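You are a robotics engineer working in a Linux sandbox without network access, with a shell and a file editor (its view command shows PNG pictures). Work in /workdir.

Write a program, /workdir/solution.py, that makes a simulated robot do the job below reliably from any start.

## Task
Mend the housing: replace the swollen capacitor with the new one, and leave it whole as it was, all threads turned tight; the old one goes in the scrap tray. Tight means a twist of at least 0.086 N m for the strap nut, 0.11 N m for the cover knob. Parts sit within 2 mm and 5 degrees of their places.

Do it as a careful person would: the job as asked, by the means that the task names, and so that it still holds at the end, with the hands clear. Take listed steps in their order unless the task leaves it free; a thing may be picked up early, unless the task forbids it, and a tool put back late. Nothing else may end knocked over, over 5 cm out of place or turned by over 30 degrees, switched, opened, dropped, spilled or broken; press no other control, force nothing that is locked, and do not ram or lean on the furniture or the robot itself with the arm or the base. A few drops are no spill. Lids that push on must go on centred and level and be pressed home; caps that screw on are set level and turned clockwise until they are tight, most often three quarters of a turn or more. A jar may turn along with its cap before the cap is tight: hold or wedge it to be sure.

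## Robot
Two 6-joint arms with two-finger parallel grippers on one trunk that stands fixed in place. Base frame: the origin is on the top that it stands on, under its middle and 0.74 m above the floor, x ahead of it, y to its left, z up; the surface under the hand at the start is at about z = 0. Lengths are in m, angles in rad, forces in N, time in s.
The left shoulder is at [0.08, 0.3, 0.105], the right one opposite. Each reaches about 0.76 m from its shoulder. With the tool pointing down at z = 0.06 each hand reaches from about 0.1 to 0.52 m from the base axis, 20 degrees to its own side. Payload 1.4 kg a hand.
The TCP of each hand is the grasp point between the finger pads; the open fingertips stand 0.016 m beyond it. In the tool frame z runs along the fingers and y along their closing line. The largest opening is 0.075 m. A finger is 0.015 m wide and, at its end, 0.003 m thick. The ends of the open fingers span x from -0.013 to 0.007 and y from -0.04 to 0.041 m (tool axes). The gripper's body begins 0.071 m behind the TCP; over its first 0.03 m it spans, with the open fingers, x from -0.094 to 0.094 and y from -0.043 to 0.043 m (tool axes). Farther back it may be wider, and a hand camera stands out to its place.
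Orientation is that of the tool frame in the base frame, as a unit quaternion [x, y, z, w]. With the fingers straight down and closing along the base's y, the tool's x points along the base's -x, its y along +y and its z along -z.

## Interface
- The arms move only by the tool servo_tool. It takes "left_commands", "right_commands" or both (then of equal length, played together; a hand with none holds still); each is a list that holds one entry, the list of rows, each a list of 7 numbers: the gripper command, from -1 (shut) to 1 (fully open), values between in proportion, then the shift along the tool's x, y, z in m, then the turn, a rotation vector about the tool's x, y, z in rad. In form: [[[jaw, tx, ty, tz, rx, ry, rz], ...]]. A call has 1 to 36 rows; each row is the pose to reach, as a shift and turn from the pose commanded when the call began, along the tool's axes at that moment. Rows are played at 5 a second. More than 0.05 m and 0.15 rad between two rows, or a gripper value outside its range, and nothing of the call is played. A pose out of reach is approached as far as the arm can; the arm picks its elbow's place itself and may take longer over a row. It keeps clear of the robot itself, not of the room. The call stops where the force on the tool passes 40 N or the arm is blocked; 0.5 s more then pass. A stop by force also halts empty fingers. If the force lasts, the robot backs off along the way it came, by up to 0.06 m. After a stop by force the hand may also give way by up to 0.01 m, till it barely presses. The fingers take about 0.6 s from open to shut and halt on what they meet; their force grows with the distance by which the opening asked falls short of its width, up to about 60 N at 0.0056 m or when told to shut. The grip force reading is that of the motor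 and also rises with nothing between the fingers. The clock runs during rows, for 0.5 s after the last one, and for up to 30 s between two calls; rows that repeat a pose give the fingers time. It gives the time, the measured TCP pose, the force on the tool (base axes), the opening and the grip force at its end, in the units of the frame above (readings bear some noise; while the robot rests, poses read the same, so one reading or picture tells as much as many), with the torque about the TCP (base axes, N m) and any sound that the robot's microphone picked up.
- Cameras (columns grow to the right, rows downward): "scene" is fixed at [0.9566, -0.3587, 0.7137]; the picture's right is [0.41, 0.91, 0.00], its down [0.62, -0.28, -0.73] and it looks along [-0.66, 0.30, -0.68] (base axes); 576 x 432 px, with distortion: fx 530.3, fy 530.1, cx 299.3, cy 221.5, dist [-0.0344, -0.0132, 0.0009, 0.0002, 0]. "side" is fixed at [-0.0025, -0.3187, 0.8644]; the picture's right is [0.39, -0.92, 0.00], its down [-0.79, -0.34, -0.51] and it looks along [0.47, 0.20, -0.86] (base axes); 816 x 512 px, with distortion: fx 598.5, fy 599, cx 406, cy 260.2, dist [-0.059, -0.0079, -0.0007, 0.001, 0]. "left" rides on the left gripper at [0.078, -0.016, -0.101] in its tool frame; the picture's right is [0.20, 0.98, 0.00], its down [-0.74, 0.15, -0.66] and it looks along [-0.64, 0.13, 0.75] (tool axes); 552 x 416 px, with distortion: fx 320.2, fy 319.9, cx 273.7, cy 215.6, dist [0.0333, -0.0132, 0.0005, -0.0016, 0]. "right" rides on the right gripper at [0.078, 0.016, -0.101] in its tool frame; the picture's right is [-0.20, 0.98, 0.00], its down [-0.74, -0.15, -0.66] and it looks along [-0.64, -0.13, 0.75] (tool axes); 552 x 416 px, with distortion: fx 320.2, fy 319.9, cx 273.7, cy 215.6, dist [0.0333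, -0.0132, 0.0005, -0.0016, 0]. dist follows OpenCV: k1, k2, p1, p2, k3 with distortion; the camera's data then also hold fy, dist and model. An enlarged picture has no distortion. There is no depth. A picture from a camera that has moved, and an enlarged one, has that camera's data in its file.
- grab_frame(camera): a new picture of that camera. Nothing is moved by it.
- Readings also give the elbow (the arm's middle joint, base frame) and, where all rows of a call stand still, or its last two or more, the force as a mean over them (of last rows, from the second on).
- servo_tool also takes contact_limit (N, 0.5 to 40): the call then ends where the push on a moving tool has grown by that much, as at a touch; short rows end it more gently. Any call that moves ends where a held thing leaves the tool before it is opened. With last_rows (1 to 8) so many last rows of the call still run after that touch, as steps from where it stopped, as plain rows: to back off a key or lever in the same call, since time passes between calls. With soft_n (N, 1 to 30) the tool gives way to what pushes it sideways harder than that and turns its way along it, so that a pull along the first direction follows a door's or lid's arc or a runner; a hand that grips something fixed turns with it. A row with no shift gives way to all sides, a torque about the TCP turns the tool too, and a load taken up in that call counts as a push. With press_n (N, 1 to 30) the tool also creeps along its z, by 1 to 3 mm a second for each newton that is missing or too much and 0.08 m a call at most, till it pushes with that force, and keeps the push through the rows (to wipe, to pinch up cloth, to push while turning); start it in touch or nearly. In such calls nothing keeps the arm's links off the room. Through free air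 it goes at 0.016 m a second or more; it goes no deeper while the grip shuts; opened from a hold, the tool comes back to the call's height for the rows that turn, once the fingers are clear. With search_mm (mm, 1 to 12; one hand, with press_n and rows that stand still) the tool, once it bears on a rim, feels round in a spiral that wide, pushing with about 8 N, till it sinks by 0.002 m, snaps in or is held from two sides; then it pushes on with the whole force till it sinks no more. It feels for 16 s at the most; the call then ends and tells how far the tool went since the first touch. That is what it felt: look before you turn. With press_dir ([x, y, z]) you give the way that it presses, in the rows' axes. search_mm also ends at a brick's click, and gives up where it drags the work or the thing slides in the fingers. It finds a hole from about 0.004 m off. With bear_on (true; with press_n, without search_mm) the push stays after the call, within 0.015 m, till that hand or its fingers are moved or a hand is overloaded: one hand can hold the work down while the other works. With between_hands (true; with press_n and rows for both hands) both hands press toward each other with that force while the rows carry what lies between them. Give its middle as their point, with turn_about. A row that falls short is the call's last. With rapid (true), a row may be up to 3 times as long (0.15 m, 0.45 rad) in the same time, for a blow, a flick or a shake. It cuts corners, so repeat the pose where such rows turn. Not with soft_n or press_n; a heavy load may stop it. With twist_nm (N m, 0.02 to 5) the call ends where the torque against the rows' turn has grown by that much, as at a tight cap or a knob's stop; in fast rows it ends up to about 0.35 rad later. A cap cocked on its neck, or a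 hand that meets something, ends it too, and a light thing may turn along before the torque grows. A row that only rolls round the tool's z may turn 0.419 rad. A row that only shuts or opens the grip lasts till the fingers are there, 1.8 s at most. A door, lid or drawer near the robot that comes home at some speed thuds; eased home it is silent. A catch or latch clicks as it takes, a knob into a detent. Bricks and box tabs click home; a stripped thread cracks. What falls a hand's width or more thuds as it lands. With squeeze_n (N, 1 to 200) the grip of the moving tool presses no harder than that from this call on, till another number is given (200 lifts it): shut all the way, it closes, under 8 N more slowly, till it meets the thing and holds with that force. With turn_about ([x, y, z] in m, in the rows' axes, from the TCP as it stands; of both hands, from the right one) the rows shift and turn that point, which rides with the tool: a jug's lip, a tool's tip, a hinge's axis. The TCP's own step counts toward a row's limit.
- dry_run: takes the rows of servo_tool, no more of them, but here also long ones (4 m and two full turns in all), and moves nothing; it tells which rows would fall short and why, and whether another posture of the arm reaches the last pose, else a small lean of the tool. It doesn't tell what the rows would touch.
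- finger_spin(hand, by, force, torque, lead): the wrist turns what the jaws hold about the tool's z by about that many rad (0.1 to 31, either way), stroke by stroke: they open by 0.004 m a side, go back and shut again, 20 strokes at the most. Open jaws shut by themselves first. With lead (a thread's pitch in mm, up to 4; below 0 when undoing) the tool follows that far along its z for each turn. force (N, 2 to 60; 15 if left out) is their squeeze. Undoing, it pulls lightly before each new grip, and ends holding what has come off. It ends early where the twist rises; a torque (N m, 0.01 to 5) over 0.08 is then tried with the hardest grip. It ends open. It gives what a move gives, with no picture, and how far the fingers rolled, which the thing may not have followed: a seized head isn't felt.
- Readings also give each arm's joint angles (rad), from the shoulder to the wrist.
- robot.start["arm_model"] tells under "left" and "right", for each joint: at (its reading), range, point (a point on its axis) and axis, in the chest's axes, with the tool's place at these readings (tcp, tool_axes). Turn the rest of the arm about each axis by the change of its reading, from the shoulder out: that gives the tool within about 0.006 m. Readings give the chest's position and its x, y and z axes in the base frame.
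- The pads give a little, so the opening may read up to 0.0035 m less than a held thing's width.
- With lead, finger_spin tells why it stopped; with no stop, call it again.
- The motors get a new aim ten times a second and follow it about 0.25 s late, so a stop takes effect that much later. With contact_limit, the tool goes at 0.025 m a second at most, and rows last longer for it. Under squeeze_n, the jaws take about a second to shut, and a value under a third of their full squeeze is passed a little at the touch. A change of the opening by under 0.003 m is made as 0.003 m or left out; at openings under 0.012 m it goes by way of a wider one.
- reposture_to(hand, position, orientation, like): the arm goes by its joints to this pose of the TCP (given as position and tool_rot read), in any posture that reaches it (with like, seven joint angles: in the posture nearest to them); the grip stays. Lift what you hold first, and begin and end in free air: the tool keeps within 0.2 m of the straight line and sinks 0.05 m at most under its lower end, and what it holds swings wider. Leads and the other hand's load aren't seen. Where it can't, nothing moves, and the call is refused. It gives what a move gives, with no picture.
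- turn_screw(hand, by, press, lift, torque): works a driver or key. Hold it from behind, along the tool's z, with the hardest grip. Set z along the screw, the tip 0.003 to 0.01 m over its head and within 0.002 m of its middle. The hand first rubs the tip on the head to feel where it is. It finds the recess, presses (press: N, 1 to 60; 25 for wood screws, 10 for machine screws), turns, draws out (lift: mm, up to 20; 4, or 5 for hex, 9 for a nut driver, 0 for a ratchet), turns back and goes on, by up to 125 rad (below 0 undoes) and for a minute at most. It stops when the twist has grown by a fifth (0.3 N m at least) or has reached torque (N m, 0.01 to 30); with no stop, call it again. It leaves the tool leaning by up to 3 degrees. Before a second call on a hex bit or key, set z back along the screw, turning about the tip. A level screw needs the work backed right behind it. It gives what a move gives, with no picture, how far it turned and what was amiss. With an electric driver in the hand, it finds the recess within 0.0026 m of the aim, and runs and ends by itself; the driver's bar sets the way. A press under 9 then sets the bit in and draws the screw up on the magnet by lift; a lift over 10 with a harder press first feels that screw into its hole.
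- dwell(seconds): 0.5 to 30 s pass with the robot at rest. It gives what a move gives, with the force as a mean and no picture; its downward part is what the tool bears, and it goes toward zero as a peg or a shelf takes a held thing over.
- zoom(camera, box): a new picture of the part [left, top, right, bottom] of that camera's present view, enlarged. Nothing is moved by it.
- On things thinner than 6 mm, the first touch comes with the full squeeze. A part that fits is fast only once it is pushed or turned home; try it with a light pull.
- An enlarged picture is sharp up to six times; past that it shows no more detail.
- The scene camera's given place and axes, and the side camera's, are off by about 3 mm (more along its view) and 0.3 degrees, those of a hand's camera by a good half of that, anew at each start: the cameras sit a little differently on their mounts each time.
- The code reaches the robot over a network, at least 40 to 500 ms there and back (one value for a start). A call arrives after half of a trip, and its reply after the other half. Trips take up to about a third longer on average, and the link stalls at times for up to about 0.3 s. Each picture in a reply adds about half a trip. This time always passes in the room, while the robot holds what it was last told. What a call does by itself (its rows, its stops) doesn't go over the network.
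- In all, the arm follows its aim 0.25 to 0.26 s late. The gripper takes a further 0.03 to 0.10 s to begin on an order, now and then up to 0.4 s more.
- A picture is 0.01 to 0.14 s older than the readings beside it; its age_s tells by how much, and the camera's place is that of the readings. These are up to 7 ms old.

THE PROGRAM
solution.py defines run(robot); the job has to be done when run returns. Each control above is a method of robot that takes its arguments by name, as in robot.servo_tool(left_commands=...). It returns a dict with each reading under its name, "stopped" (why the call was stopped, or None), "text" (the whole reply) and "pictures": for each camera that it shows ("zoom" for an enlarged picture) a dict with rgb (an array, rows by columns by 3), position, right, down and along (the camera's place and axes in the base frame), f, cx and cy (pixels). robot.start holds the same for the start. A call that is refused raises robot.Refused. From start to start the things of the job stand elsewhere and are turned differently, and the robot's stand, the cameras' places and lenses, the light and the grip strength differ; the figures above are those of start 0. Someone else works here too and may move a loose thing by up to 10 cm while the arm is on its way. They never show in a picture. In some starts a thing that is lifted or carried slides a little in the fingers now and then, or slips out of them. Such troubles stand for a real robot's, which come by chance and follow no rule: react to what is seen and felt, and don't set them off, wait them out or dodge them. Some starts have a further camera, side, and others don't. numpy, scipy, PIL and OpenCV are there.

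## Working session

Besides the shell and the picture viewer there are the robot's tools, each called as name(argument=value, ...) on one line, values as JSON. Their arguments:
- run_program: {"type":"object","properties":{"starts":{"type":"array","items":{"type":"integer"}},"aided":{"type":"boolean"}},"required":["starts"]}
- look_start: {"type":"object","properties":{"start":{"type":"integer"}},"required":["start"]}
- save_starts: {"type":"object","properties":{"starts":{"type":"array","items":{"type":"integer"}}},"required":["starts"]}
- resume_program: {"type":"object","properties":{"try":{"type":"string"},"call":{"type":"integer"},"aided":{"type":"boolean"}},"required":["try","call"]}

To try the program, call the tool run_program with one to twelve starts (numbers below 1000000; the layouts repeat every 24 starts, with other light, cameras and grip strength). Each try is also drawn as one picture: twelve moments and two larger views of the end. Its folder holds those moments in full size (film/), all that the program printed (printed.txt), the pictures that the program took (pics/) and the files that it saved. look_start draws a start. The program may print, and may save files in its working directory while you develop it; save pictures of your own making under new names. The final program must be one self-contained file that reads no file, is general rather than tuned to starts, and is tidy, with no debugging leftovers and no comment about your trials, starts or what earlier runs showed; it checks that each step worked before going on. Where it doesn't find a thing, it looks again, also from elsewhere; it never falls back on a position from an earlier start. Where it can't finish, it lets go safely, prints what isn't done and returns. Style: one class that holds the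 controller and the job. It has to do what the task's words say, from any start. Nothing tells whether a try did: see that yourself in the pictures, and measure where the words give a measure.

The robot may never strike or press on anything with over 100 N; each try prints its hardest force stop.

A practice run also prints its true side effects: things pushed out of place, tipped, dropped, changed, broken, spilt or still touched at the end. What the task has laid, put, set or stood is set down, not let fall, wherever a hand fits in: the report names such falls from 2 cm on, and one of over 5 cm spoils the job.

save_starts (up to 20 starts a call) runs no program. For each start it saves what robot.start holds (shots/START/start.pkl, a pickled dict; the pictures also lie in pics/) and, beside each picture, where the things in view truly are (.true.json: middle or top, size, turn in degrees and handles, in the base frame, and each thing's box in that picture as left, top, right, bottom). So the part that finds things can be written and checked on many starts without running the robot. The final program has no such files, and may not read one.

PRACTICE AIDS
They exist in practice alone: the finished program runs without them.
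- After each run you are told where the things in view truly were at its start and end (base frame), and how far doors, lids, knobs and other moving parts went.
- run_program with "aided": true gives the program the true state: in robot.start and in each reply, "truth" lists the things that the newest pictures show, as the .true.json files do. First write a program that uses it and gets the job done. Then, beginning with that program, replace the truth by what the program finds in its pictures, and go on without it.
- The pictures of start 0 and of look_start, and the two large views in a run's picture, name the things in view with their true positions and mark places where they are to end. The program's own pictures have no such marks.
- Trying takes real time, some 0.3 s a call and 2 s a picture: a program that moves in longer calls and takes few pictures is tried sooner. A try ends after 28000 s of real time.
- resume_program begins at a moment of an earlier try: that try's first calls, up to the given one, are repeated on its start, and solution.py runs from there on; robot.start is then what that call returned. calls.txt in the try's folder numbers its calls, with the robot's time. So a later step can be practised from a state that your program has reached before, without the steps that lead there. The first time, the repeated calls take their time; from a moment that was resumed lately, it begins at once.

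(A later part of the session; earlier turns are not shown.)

```bash
cd /workdir && cat src/g_find.py src/c_world.py; cat tmp/ed.py; cat dev/mix.py
```

```text
    # -------------------------------------------------------------- looking

    def look(self, point=None, radius=None):
        """A view from the hand, enlarged to this radius round a point if one is given, with the fingers masked."""
        side, lens = self.arm.side, self.arm.lens
        if point is None:
            picture = self.robot.grab_frame(camera=side)["pictures"][side]
        else:
            lens.pose = self.tool() @ self.camera_mount()
            half = max(radius * lens.focal[0] / np.linalg.norm(point - lens.pose[:3, 3]), lens.size[1] / 12)
            half = np.minimum(half * lens.size / lens.size[1], lens.size / 2)
            middle = np.clip(project(lens, point), half, lens.size - half)
            picture = self.robot.zoom(camera=side, box=[int(round(value)) for value in np.r_[middle - half, middle + half]])["pictures"]["zoom"]
        view = make_view(picture)
        view.q, view.sense, view.gap = self.joints(), self.arm.sense, self.gap()
        view.read = view.pose @ inverse(self.arm.mount)
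        self.place_view(view)
        for solid in finger_solids(view.gap):
            paint(view, view.blind, carry(view.tool, solid), 0.011 * view.focal[0])
        return view

    def place_view(self, view):
        view.tool = self.true_pose(view.q, view.read, view.sense)
        view.pose = view.tool @ self.camera_mount()

    def room_views(self):
        """A new view from each fixed camera, with the robot and the leaflet masked."""
        robot = MAST + [(place, 0.7 * size) for arm in self.arms.values() for place, size in self.links(arm)]
        cameras = [camera for camera in ("scene", "side") if camera in self.robot.start["pictures"]]
        return [masked(make_view(self.robot.grab_frame(camera=camera)["pictures"][camera]), robot) for camera in cameras]

    def without_decoys(self, view, thing):
        """The view with the leaflet and the other things of this one's colour masked."""
        others = [other for other in self.things.values() if other is not thing and other.sure and other.holder != "hand"
                  and other.kind.colour in (None, thing.kind.colour) and not (other.holder == "housing" and self.closed() and other.name != "knob")]
        return masked(view, [(place, size + 0.004) for other in others for place, size in self.solids(other)[:1 if other.kind is LEAFLET else None]])

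    def closed(self):
        return "cover" not in self.things or self.things["cover"].holder == "housing"

    def find_camera(self):
        """Find from the outline of the open fingers where the camera sits on the hand."""
        view = self.look(self.tool()[:3, 3], 0.045)
        view.pose, view.blind = self.arm.mount, np.zeros_like(view.blind)
        shape = finger_outline(view.gap)
        place, _ = slide_shape(view, shape, np.eye(4), 5 * MM)
        fit = fit_shape([view], shape, place, np.r_[[3 * MM] * 3, [1e-5] * 3], np.array([2, 1, 0.6, 0.5]) * MM, np.eye(4))
        if fit.support > 0.7:
            self.arm.lens_shift = -fit.place[:3, 3]
        return fit.support > 0.7

    def map_table(self, views):
        """Map the table's top: the convex outline of the even wood that these views show joined to the things on it."""
        side = int(len(self.cells) ** 0.5)
        marks = np.array([self.middle(thing)[:2] for thing in self.things.values()] + [(0, 0)])
        nearest = np.linalg.norm(self.cells[:, None, :2] - marks, axis=2).min(1)
        top = self.bare | (nearest < 0.04)
        for view in views:
            grey = cv2.GaussianBlur(view.image.mean(-1), (0, 0), 1)
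            even = np.hypot(*np.gradient(grey)) < 0.028
            wood = spot_values(view, cv2.medianBlur(tint(view, "wood"), 5) * even, self.cells, np.zeros((1, 2))) > 0.7
            wood = cv2.morphologyEx(wood.reshape(side, side).astype(np.uint8), cv2.MORPH_OPEN, np.ones((7, 7), np.uint8))
            regions = cv2.connectedComponents(wood, connectivity=4)[1].ravel()
            top |= np.isin(regions, regions[(nearest < 0.1) & (regions > 0)])
        hull = cv2.convexHull(cv2.findNonZero(top.reshape(side, side).astype(np.uint8)))
        self.bare = cv2.fillConvexPoly(np.zeros((side, side), np.uint8), hull, 1).ravel() > 0

    def survey(self, views):
        """Look in these views for the things that have not been found yet; gives the names of those still missing."""
        things = self.things
        for name, kind in (("housing", HOUSING), ("leaflet", LEAFLET), ("tray", TRAY), ("new capacitor", CAPACITOR), ("board", BOARD)):
            if name in things:
                continue
            thing = SimpleNamespace(name=name, kind=kind, holder="table", local=None, sure=kind is not CAPACITOR)
            seen = [self.without_decoys(view, thing) for view in views]
            if kind is LEAFLET and "housing" in things:
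                thing.local = find_leaflet(views, self.middle(things["housing"]))
            elif kind is CAPACITOR:
                thing.local = next((pose(point) for point, score in find_patches(seen, kind) if score > 0.4), None)
            elif kind is BOARD and "new capacitor" in things:
                thing.local = find_flat(seen, kind, self.middle(things["new capacitor"]), 0.16)
            elif kind in (HOUSING, TRAY):
                thing.local = find_flat(seen, kind)
            if thing.local is not None:
                things[name] = thing
        return [name for name in ("housing", "leaflet", "tray", "new capacitor") if name not in things]

    def sight_housing(self, reach=4 * MM, view=None):
        """Look at the housing and correct the arm by it; tells whether it is within reach of where it should be."""
        place, closed = self.housing(), self.closed()
        view = view or self.look(place[:3, 3] + 0.045 * EZ, 0.08 + reach)
        view = masked(view, [(at, size + 0.002) for at, size in self.solids(self.held)] if self.held else [])
        shape = closed_outline if closed else open_outline([name for name, thing in self.things.items() if thing.holder == "housing"])
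        spread, reaches = np.r_[[0.01] * 3, 0.04, 0.04, 0.1], np.array([4 if closed else 3, 2, 1, 0.8]) * MM
        fit = fit_shape([view], shape, slide_shape(view, shape, place, reach)[0], spread, reaches)
        if not closed and (not self.yaw_known or fit.support < 0.7 and reach > 0.02):
            fit = recognise(view, shape, [place @ upright(CENTRE, yaw) for yaw in np.arange(0, 2 * np.pi, 5 * DEG)], reach, spread, reaches)
        if fit.support < (0.55 if closed else 0.7) or fit.count < 60:
            return False
        change = difference(fit.place, place)
        if not (closed or self.yaw_known):
            self.move_housing(upright(place[:3, 3], heading(fit.place[:3, 0])))
            cover = self.things["cover"]
            cover.seat = inverse(self.housing()) @ place @ cover.seat
            self.yaw_known = True
        elif len(self.sightings) > 4 and (np.linalg.norm(change[:2]) > 5 * MM or abs(change[5]) > 4 * DEG):
            self.move_housing(fit.place)
        self.note(view, fit.place, fit.information)
        return True

    def scan_housing(self, views):
        """Take the housing to stand where its rim shows best in these views."""
        place, shape = self.housing(), closed_outline if self.closed() else rim_outline
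        fits = [scan(self.without_decoys(view, self.things["housing"]), shape, place, 0.12) for view in views]
        fit = max(fits, key=lambda entry: entry.support * (entry.count > 60))
        if fit.support > 0.6 and fit.count > 60:
            self.move_housing(upright(fit.place[:3, 3], heading(place[:3, 0])))

    def check_housing(self):
        """Make sure of the housing's place, and find it again if it has been moved."""
        if self.sight_housing() or self.sight_housing(0.025):
            return
        housing = self.things["housing"]
        housing.sure = False
        raise Mishap("the housing is not where it was")

    def sight(self, thing, reach=0.012):
        """Look at a thing on the table and take up its place; tells whether it is still there."""
        place, kind = self.place(thing), thing.kind
        view = self.look(self.middle(thing), kind.size.max() * 0.6 + 0.008 + reach / 2)
        rise = min(0.06 * kind.size.max(), 0.003)
        spread = np.r_[0.008, 0.008, rise, 1e-3, 1e-3, 0.1] if self.standing(thing) else np.r_[0.006, 0.006, 0.004, 0.04, 0.04, 0.06]
        fit = track(view, self.showing(thing), place, reach, spread)
        if fit.support < 0.85 and kind is not COVER:
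            other = find_posture(view, kind, self.middle(thing))
            fit = other if other.support > fit.support + 0.1 and self.plausible(view, kind, other, 0.6) else fit
        if not self.plausible(view, kind, fit):
            return False
        if fit.count > 25:
            self.adopt(thing, fit.place)
        return True

    def adopt(self, thing, place):
        """Take it that a thing lies on the table as it was seen."""
        place = aligned(thing.kind, place, thing.local)
        thing.local = upright(place[:3, 3], heading(place[:3, 0])) if place[2, 2] > 0.985 else place

    def showing(self, thing):
        """The shape of a thing on the table, less what its neighbours hide."""
        middle, kind = self.middle(thing)[None], thing.kind
        near = [solid for solid in self.obstacles(thing) if kind.size.min() * 0.6 < distances(middle, solid)[0] < 0.1]
        return screened(kind.outline, self.place(thing), near)

    def in_view(self, thing, goal):
        """Whether the hand's camera sees most of a thing on its way down to this pose."""
        eye = carry(inverse(self.place(thing)) @ goal, self.arm.mount[:3, 3])
        return len(self.showing(thing)(eye)) > 0.75 * len(thing.kind.outline(eye))

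    def plausible(self, view, kind, fit, share=0.0):
        """Whether a fit has enough edges, with this share of its outline in view, and the thing's colour within them."""
        place, size = kind.solids[-1]
        pixels = project(view, carry(fit.place, skin((place, 0.7 * size), size.max() / 4)))
        seen = in_sight(view, pixels)
        whole = len(kind.outline(carry(inverse(fit.place), view.pose[:3, 3])))
        coloured = kind is COVER or seen.any() and sample(tint(view, kind.colour), pixels[seen]).mean() > 0.15
        return fit.support > 0.65 and fit.count > share * whole and coloured

    def sight_held(self):
        """See how the thing lies in the fingers, keeping to how it was taken unless another way fits far better; tells whether that is clear."""
        thing, kind = self.held, self.held.kind
        view = self.look(self.middle(thing), kind.size.max() * 0.6 + 0.012)
        view.pose, pads = self.camera_mount(), np.array([0, 0, 0.01])
        firm = np.r_[2 * MM, 0.6 * MM, MM, 0.002, 0.002 if kind is COVER else 0.03, 0.005]
        loose = np.r_[4 * MM, 1.5 * MM, 4 * MM, 0.08, 0.12, 0.08]
        fit = track(view, kind.outline, thing.local, 0.005, firm if thing.square else loose)
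        best, square = fit.support, thing.square
        skews = [CENTRE] + [0.25 * sign * axis for axis in (EX, EZ) for sign in (1, -1)]
        for skew, turn in product(skews, (0, 0.15, -0.15, 0.35, -0.35, 0.6, -0.6)) if best < (0.7 if square else 0.85) else ():
            place = pose(pads, rot(EY * turn) @ rot(skew)) @ pose(-pads) @ thing.local
            start = slide_shape(view, kind.outline, place, 0.012)[0]
            other = fit_shape([view], kind.outline, start, loose, np.array([3, 2, 1, 0.6]) * MM, place)
            change = difference(other.place @ inverse(thing.local) @ pose(pads), pose(pads))
            merit = other.support - 0.1 * thing.square - 0.2 * np.linalg.norm(change[3:]) - 8 * np.linalg.norm(change[:3])
            if merit > best and other.count > 20:
                fit, best, square = other, merit, False
        if fit.support > 0.6:
            thing.local = fit.place
            thing.square = square or np.linalg.norm(difference(squared(kind, fit.place), fit.place)[3:]) < 3 * DEG
        return fit.support > 0.6

    def sight_seated(self, thing):
        """How a part lies over its seat: its height and its tilt. One that is not there is taken to have fallen."""
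        self.check_housing()
        kind, place = thing.kind, shifted(self.home(thing), thing.raised * EZ)
        view = self.look(carry(place, kind.middle), kind.size.max() * 0.6 + 0.012)
        fit = track(view, self.showing(thing), place, 0.006, np.r_[0.3 * MM, 0.3 * MM, 4 * MM, 0.02, 0.02, 0.02])
        if fit.count > 25 and not self.plausible(view, kind, fit):
            self.lose(thing)
            raise Mishap(f"the {thing.name} is not in its place")
        return fit.place[2, 3] - self.home(thing)[2, 3], np.arccos(min(fit.place[2, 2], 1))

    def sight_flat(self, thing, view, reach, point=None):
        """Take up the place of the tray or the board from a view of the hand, and correct the arm by it."""
        place = self.place(thing) if point is None else upright(point)
        turns = [place @ upright(CENTRE, yaw) for yaw in np.arange(0, np.pi, 9 * DEG)]
        fit = recognise(view, thing.kind.outline, turns, reach, np.r_[0.01, 0.01, 0.005, 0.02, 0.02, 0.1], np.array([6, 4, 2, 1.5]) * MM)
        if fit.support < 0.6 or fit.count < 60:
            return False
        thing.local = flattened(self.note(view, fit.place, fit.information, flat=True))
        return True

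    def patches(self, thing, view, point, reach):
        """Places near a point at which the view shows the thing's colour."""
        return [foot for foot, _ in find_patches([self.without_decoys(view, thing)], thing.kind, point, reach, self.obstacles(thing))]

    def spot(self, thing, point):
        """Look for a thing, lying in any way, round this point."""
        kind, wide, board = thing.kind, self.look(), self.things.get("board")
        if board and np.linalg.norm(self.middle(board) - point) < 0.13:
            self.sight_flat(board, wide, 0.025)
        if kind is TRAY:
            return any(self.sight_flat(thing, wide, 0.04, foot) for foot in self.patches(thing, wide, point, 0.14)[:3])
        if kind is COVER:
            fit = scan(masked(wide, self.solids(self.things["housing"])[:1]), kind.outline, upright(point), 0.12)
            if self.plausible(wide, kind, fit, 0.5):
                self.adopt(thing, fit.place)
            return self.plausible(wide, kind, fit, 0.5)
        for foot in self.patches(thing, wide, point, 0.14)[:3]:
            if np.linalg.norm((foot - point)[:2]) > 0.035 and self.approach(self.vantages(foot + 0.01 * EZ, 0.1)) is not None:
                point = foot
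                foot = next(iter(self.patches(thing, self.look(), foot, 0.025)), foot)
            if self.make_out(thing, foot + kind.middle[2] * EZ):
                return True
        return False

    def make_out(self, thing, middle):
        """Look closely at how a part lies about this point; tells whether it is there."""
        kind, fits = thing.kind, []
< truncated 19 characters >its) < 2 and not (fits and fits[0].support > 0.9):
            view = self.look(middle, kind.size.max() * 0.6 + 0.02)
            fit = find_posture(view, kind, middle)
            if not self.plausible(view, kind, fit, 0.6):
                break
            fits.append(fit)
            middle = carry(fit.place, kind.middle)
        if fits:
            self.adopt(thing, max(fits, key=lambda entry: entry.support).place)
        return bool(fits)

    def clues(self, thing):
        """Places at which to look for a thing, the likeliest first."""
        last = self.middle(thing) * (1, 1, 0)
        yield last
        for region in ((last, 0.2), ((0.15, 0), 0.7)):
            views = [self.without_decoys(view, thing) for view in self.room_views()]
            yield from (point * (1, 1, 0) for point, _ in find_patches(views, thing.kind, *region, self.obstacles(thing))[:2])
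        yield from (last + 0.1 * level(turn) for turn in np.arange(6) * np.pi / 3)

    def locate(self, thing):
        """Find a thing on the table with the hand's camera, wherever it has got to."""
        if not self.held:
            self.set_jaw(WIDE)
        for point in self.clues(thing):
            vantages = self.vantages(point + 0.01 * EZ, 0.13 if thing.kind.size.max() > 0.1 else 0.1)
            if self.approach(vantages) is not None and self.spot(thing, point):
                thing.sure = True
                return
        raise Unfinished(f"the {thing.name} cannot be found")


# ------------------------------------------------------------------ solids and the robot's own shape

# A solid is a pose and a size: a radius for a ball, radius and height for a cylinder, or the three sides of a box.

def drum(x, y, radius, low, high):
    return pose(np.array([x, y, (low + high) / 2]) * MM), np.array([radius, high - low]) * MM


def brick(x, y, length, width, low, high, yaw=0.0):
    return upright(np.array([x, y, (low + high) / 2]) * MM, yaw), np.array([length, width, high - low]) * MM


def grown(box, margin):
    return box[0], box[1] + 2 * margin


def distances(points, solid):
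    place, size = solid
    local = (points - place[:3, 3]) @ place[:3, :3]
    if len(size) == 1:
        return np.linalg.norm(local, axis=1) - size[0]
    if len(size) == 2:
        beyond = np.c_[np.hypot(local[:, 0], local[:, 1]) - size[0], np.abs(local[:, 2]) - size[1] / 2]
    else:
        beyond = np.abs(local) - size / 2
    return np.linalg.norm(beyond.clip(0), axis=1) + beyond.max(1).clip(max=0)


def skin(solid, spacing):
    """Points on the surface of a solid."""
    place, size = solid
    half = size / 2 if len(size) == 3 else np.r_[size[0], size[0], size[-1] / len(size)]
    grid = np.stack(np.meshgrid(*(np.linspace(-1, 1, int(2 * side / spacing) + 2) for side in half)), -1).reshape(-1, 3)
    grid = grid[np.abs(grid).max(1) == 1]
    if len(size) < 3:
        curved = grid[:, :4 - len(size)]
        curved[:] = unit(curved) * np.abs(curved).max(1, keepdims=True)
    return carry(place, grid * half)


def clearance(points, solids, horizon=0.03):
    """The least distance from these points to the solids, as far as it is under the horizon."""
    low, high = points.min(0) - horizon, points.max(0) + horizon
    least = horizon
    for place, size in solids:
        half = np.abs(place[:3, :3]) @ (size / 2 if len(size) == 3 else np.r_[size[0], size[0], size[-1] / len(size)])
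        if (place[:3, 3] + half > low).all() and (place[:3, 3] - half < high).all():
            near = points[(np.abs(points - place[:3, 3]) < half + least).all(1)]
            least = min(least, distances(near, (place, size)).min(initial=least))
    return least


def grounded(points, solids):
    """Points of the table, raised onto those solids over them that are low enough to lie on."""
    heights = np.zeros(len(points))
    for solid in solids:
        top = solid[0][2, 3] + solid[1][-1] / 2
        if top < 0.016:
            heights = np.maximum(heights, top * (distances(points + (top - MM) * EZ, solid) < 0))
    return points + heights[:, None] * EZ


MAST = [drum(0, 0, 47, 0, 90), (pose((-0.075, 0, 0.34), rot(-EY * 0.26)), np.array([0.032, 0.6]))]
LINK = 0.05  # radius of the arm's links
FINGER = [(15.9, -6, 2.5), (-15.5, -32, 8), (-38, -55, 17), (-49, -96, 22), (-66, -96, 22)]  # z, back edge and thickness in mm


def finger_solids(gap):
    """Convex pieces that cover the fingers and the slide behind them, in the tool frame."""
    pieces = [corners((-0.096, -0.06, -0.09), (-0.003, 0.06, -0.066))]
    for side in (1, -1):
        slabs = [np.array([[x * MM, side * (gap / 2 + depth * MM), z * MM] for x in (7, back) for depth in (0, thick)])
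                 for z, back, thick in FINGER]
        pieces += [np.vstack(pair) for pair in zip(slabs, slabs[1:])]
    return pieces


def hand_skin(mount):
    """Points on the hand in the tool frame, each with the way in which it moves as the fingers open."""
    depths, backs, thicknesses = np.array(FINGER[::-1]).T
    levels = np.r_[np.arange(15.9, -22, -3), np.arange(-26, -64, -6)]
    finger = np.vstack([skin(brick((7 + back) / 2, thick / 2, 7 - back, thick, z, z), (3.5 if z > -22 else 8) * MM)
                        for z, back, thick in zip(levels, np.interp(levels, depths, backs), np.interp(levels, depths, thicknesses))])
    finger = np.unique(finger, axis=0)
    stalk = np.linspace((0, 0, -0.1), mount[:3, 3] - 0.012 * mount[:3, 2], 8)
    body = np.vstack([skin(brick(-44, 0, 104, 86, -90, -62), 14 * MM), skin(drum(-44, 0, 32, -150, -90), 20 * MM),
                      skin((mount @ pose((0, 0, -0.012)), np.full(3, 0.026)), 10 * MM), stalk + 0.008 * EZ])
    return np.vstack([np.c_[finger, np.ones(len(finger))], np.c_[finger * (1, -1, 1), -np.ones(len(finger))],
                      np.c_[body, np.zeros(len(body))]])


def link_points(points):
    """Points along the arm, from above the shoulder to the wrist."""
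    return np.vstack([np.linspace(points[1], points[2], 7)[2:], np.linspace(points[2], points[3], 7)[1:], points[4:]])


def finger_outline(gap):
    def shape(eye):
        parts = []
        for side in (1, -1):
            def at(x, depth, z):
                return np.array([x * MM, side * (gap / 2 + depth * MM), z * MM])
            parts.append(edge(at(6, 3.3, 11), at(6, 7.7, -13), side * EY, 1))
            parts.append(edge(at(5, 0.3, 15.9), at(5, 1.7, 15.9), EZ, 1, 0.4 * MM))
            if side * eye[1] < gap / 2 - 6 * MM:
                parts.append(edge(at(-7.9, 0, 12), at(-27.1, 0.5, -10), -side * EY, 1))
                parts.append(edge(at(4, 0, 14.6), at(-2.5, 0, 14.6), -side * EY, 1))
        return np.vstack(parts)
    return shape
def sub(f,a,b,n=1):
    f='/workdir/src/'+[x for x in __import__('os').listdir('/workdir/src') if x.startswith(f)][0] if '/' not in f else f
    s=open(f).read(); assert s.count(a)>=1,(f,a); assert n==0 or s.count(a)==1,('many',f,a); open(f,'w').write(s.replace(a,b))
def redef(f,name,text):
    """replace a method or function"""
    import re
    f='/workdir/src/'+[x for x in __import__('os').listdir('/workdir/src') if x.startswith(f)][0]
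    s=open(f).read(); m=re.search(r'^( *)def %s\(.*?(?=^\1(?:def |# ---)|^[^ \n]|\Z)'%name,s[0:],re.S|re.M) if 0 else None
    L=s.split('\n'); i=[k for k,l in enumerate(L) if l.lstrip().startswith('def %s('%name) and len(l)-len(l.lstrip())<=4]; assert len(i)==1,(name,i); i=i[0]; ind=len(L[i])-len(L[i].lstrip()); k=i+1
    while k<len(L) and (not L[k].strip() or len(L[k])-len(L[k].lstrip())>ind): k+=1
    while not L[k-1].strip(): k-=1
    new=text.strip('\n').split('\n') if text.strip() else []
    if not new:
        while k<len(L)-1 and not L[k].strip(): k+=1
    open(f,'w').write('\n'.join(L[:i]+new+L[k:]))


# ---- development only
import pickle, time, traceback, glob, io, os, gzip
np.set_printoptions(precision=1, suppress=True, linewidth=170)
KINDS={k:globals()[k] for k in 'HOUSING TRAY BOARD LEAFLET COVER KNOB NUT STRAP CAPACITOR SWOLLEN'.split()}
class Pk(pickle.Pickler):
    def persistent_id(s,o): return next((k for k,v in KINDS.items() if v is o),None)
class Un(pickle.Unpickler):
    def persistent_load(s,k): return KINDS[k]
class Proxy:
    def __init__(s,robot): s.r=robot; s.start=robot.start; s.Refused=robot.Refused; s.n=0; s.truth={}
    def __getattr__(s,k):
        f=getattr(s.r,k)
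        def g(**a):
            r=f(**a); s.n+=1
            for k,t in enumerate(r.get('truth') or []): s.truth[t['name']+(str(k%2) if 'nut' in t['name'] else '')]=t
            return r
        return g
FITS=[]; _fit=fit_shape
def fit_shape(views,shape,*a,**k):
    f=_fit(views,shape,*a,**k); f.view=views[0]; f.shape=shape; FITS.append(f); del FITS[:-200]; return f
TRACE=open('trace.txt','w'); LOG=open('log.pkl','wb'); LASTV=[None]
def record(*x): Pk(LOG).dump(x); LOG.flush()
class Dev(Job):
    def __init__(s,robot,resume=None):
        robot=Proxy(robot); s.first=0; s.nv=0; s.t0=time.time()
        if resume:
            d=Un(gzip.open('/workdir/runs/%s/%d.ck'%resume,'rb')).load(); robot.start=dict(robot.start,**d.pop('start')); robot.n=d.pop('n'); vars(s).update(d); s.robot=robot; s.first=resume[1]
            for a in s.arms.values(): a.skin=hand_skin(a.mount)
            s.cells=lattice((0.15, 0), 0.7, 0.005)
        else: super().__init__(robot)
    def log(s,*a): print('%d %.0f'%(s.robot.n,s.reading['t']),*a,file=TRACE,flush=True)
    def checkpoint(s,name):
        d={k:v for k,v in vars(s).items() if k not in('robot','t0','cells')}; d['reading']={k:v for k,v in s.reading.items() if k!='pictures'}
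        for a in s.arms.values(): a.lens.rgb=a.lens.image=a.lens.blind=None
        with gzip.open('%s.ck'%name,'wb',1) as f: Pk(f).dump(dict(d,start=dict(s.robot.start,pictures=dict.fromkeys(s.robot.start['pictures'])),n=s.robot.n))
    def steps(s):
        def wrap_(k,words,step):
            def f(*a):
                if s.first<=k:
                    s.first=k+1; s.checkpoint(k); s.log('== STEP',k,words,'real %.0f'%(time.time()-s.t0))
                try: return step(*a)
                except (Mishap,Unfinished) as e:
                    s.log('!!',type(e).__name__,str(e)[:90],'@','>'.join(x.name for x in traceback.extract_tb(e.__traceback__)[1:] if x.name not in('g','f'))); s.checkpoint(100+s.robot.n); raise
            return f
        return [(w,wrap_(k,w,st),*n) for k,(w,st,*n) in enumerate(super().steps())][s.first:LAST]
    def look(s,*a,**k):
        v=super().look(*a,**k); v.n=s.nv=s.nv+1; v.call=s.robot.n; LASTV[0]=v
        d={k:x for k,x in vars(v).items() if k not in('image','rgb','blind')}
        record('view',dict(d,rgb=cv2.imencode('.png',v.rgb)[1],blind=cv2.imencode('.png',v.blind)[1],mount=s.camera_mount(),truth=s.robot.truth)); return v
    def command(s,rows,bound=False,**o):
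        try: return super().command(rows,bound,**o)
        finally:
            r=s.reading; h=s.arm.side; extra=[l for l in r['text'].split('\n') if 'heard' in l or 'short' in l]
            record('call',dict(n=s.robot.n,side=h,rows=rows,o=o,tool=s.tool(),lead=s.arm.lead,housing=s.housing(),rd={k:v for k,v in r.items() if k not in('pictures','truth')}))
            if extra or r['stopped'] and 'torque grew' not in r['stopped']: s.log('   call',str(r['stopped'])[:70],*[x[-90:] for x in extra],'F',np.array(r[h+'_wrist_force']))
    def press(s,goal,depth,*a,**k):
        h=super().press(goal,depth,*a,**k); s.log('  press %.0f -> %.1f'%(depth*1e3,h*1e3),'off',difference(s.tool(),goal)[:2]*1e3,'F',s.value('wrist_force'),sys._getframe(1).f_code.co_name); return h
    def grasp(s,t,w):
        s.log(' grasp',t.name,'lean %.0f r %.0f'%(np.arccos(-s.tool()[2,2])/DEG,s.reach(s.tool()[:3,3])*1e3))
        super().grasp(t,w); s.log('   gap %.1f/%.1f'%(s.gap()*1e3,w*1e3))
    def missed(s,t,w): s.log('   MISS gap %.1f/%.1f'%(s.gap()*1e3,w*1e3)); super().missed(t,w)
    def reach_into(s,t,aim): s.log('  reach_into'); super().reach_into(t,aim)
    def turning_range(s,t):
        r=super().turning_range(t); s.log('  range lean %.2f span %.2f'%(r[0],r[2]-r[1])); return r
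    def release(s,holder,place,o):
        s.log(' release',s.held.name,holder,place[:3,3]*1e3,'tilt %.0f'%(np.arccos(min(1,place[2,2]))/DEG)); super().release(holder,place,o)
    def stroke(s,t,grip,a,b,rise,pull=0.0,*x,**k):
        r=super().stroke(t,grip,a,b,rise,pull,*x,**k); d=carry(s.tool(),TIP)-s.place_on_thread(t)-t.kind.hold*EZ
        s.log('  %s %.2f pull %.0f raised %.1f d%s gap %.1f Tz %.2f'%('stroke' if k.get('bound') else 'back',s.hand_yaw()-a,pull*1e3,t.raised*1e3,d*1e3,s.gap()*1e3,s.value('wrist_torque')[2]),'STOP' if r else '')
        return r
import sys
def traced(name,what):
    def g(s,*a,**k):
        t=s.things['housing'] if what=='housing' else s.held if what=='held' else a[0] if what=='arg' else None
        FITS.clear(); P=(t.local if what=='held' else s.place(t)) if t else None; r='raised'
        try: r=getattr(Job,name)(s,*a,**k); return r
        finally:
            out=''; v=LASTV[0]
            if t: Q=t.local if what=='held' else s.place(t); d=difference(Q,P); out='%s d%s r%s'%(t.name,d[:3]*1e3,d[3:]/DEG)
            F=[f for f in FITS if f.view.rgb is v.rgb]
            if F:
                f=next((f for f in F if t and np.allclose(f.place[:3,3],t.local[:3,3])),None) or max(F[-(3 if name=='sight_seated' else 12):],key=lambda f:f.support)
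                im=v.rgb.copy(); im[v.blind>0]=(im[v.blind>0]*.7+[40,0,40]).astype(np.uint8)
                for u in trace(f.view,f.shape,f.place)[1]: cv2.circle(im,tuple(np.round(u*16).astype(int)),16,(0,255,0),-1,cv2.LINE_AA,4)
                cv2.imwrite('v%03d.jpg'%v.n,im[...,::-1]); out+=' sup %.2f n%d v%d'%(f.support,f.count,v.n)
            if t: record('sight',dict(fn=name,name=t.name,kind=t.kind,prior=P,after=Q,v=v.n,square=getattr(t,'square',None)))
            if what in('arg','housing'):
                m=s.middle(t); c=[x for n,x in s.robot.truth.items() if 'centre' in x and {'old':'swollen','housing':'brown'}.get(t.name.split()[0],t.name.split()[0]) in n and not(t.name=='cover' and 'knob' in n)]
                if c:
                    x=min(c,key=lambda x:np.linalg.norm(m-x['centre'])); out+=' err%s'%((m-x['centre'])*1e3).round()
                    if x['tilt'] or Q[2,2]<.99: out+=' tilt %.0f/%.0f'%(np.arccos(min(1,Q[2,2]))/DEG,x['tilt'])
            if what=='housing' and s.sightings: out+=' mis %.0f'%s.sightings[-1].misfit
            s.log('  '+name,'' if r is True or r is np.True_ or r is None else 'h %.1f tilt %.1f'%(r[0]*1e3,r[1]/DEG) if isinstance(r,tuple) else str(r),out); FITS.clear()
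    setattr(Dev,name,g)
for n,w in(('sight_housing','housing'),('scan_housing','housing'),('sight_held','held'),('sight','arg'),('make_out','arg'),('spot','arg'),('sight_flat','arg'),('find_camera',None),('sight_seated','arg')):
    if hasattr(Job,n): traced(n,w)
RESUME=None; LAST=None
def run(robot):
    j=Dev(robot,RESUME)
    try: j.mend()
    finally: j.log('== END')
```

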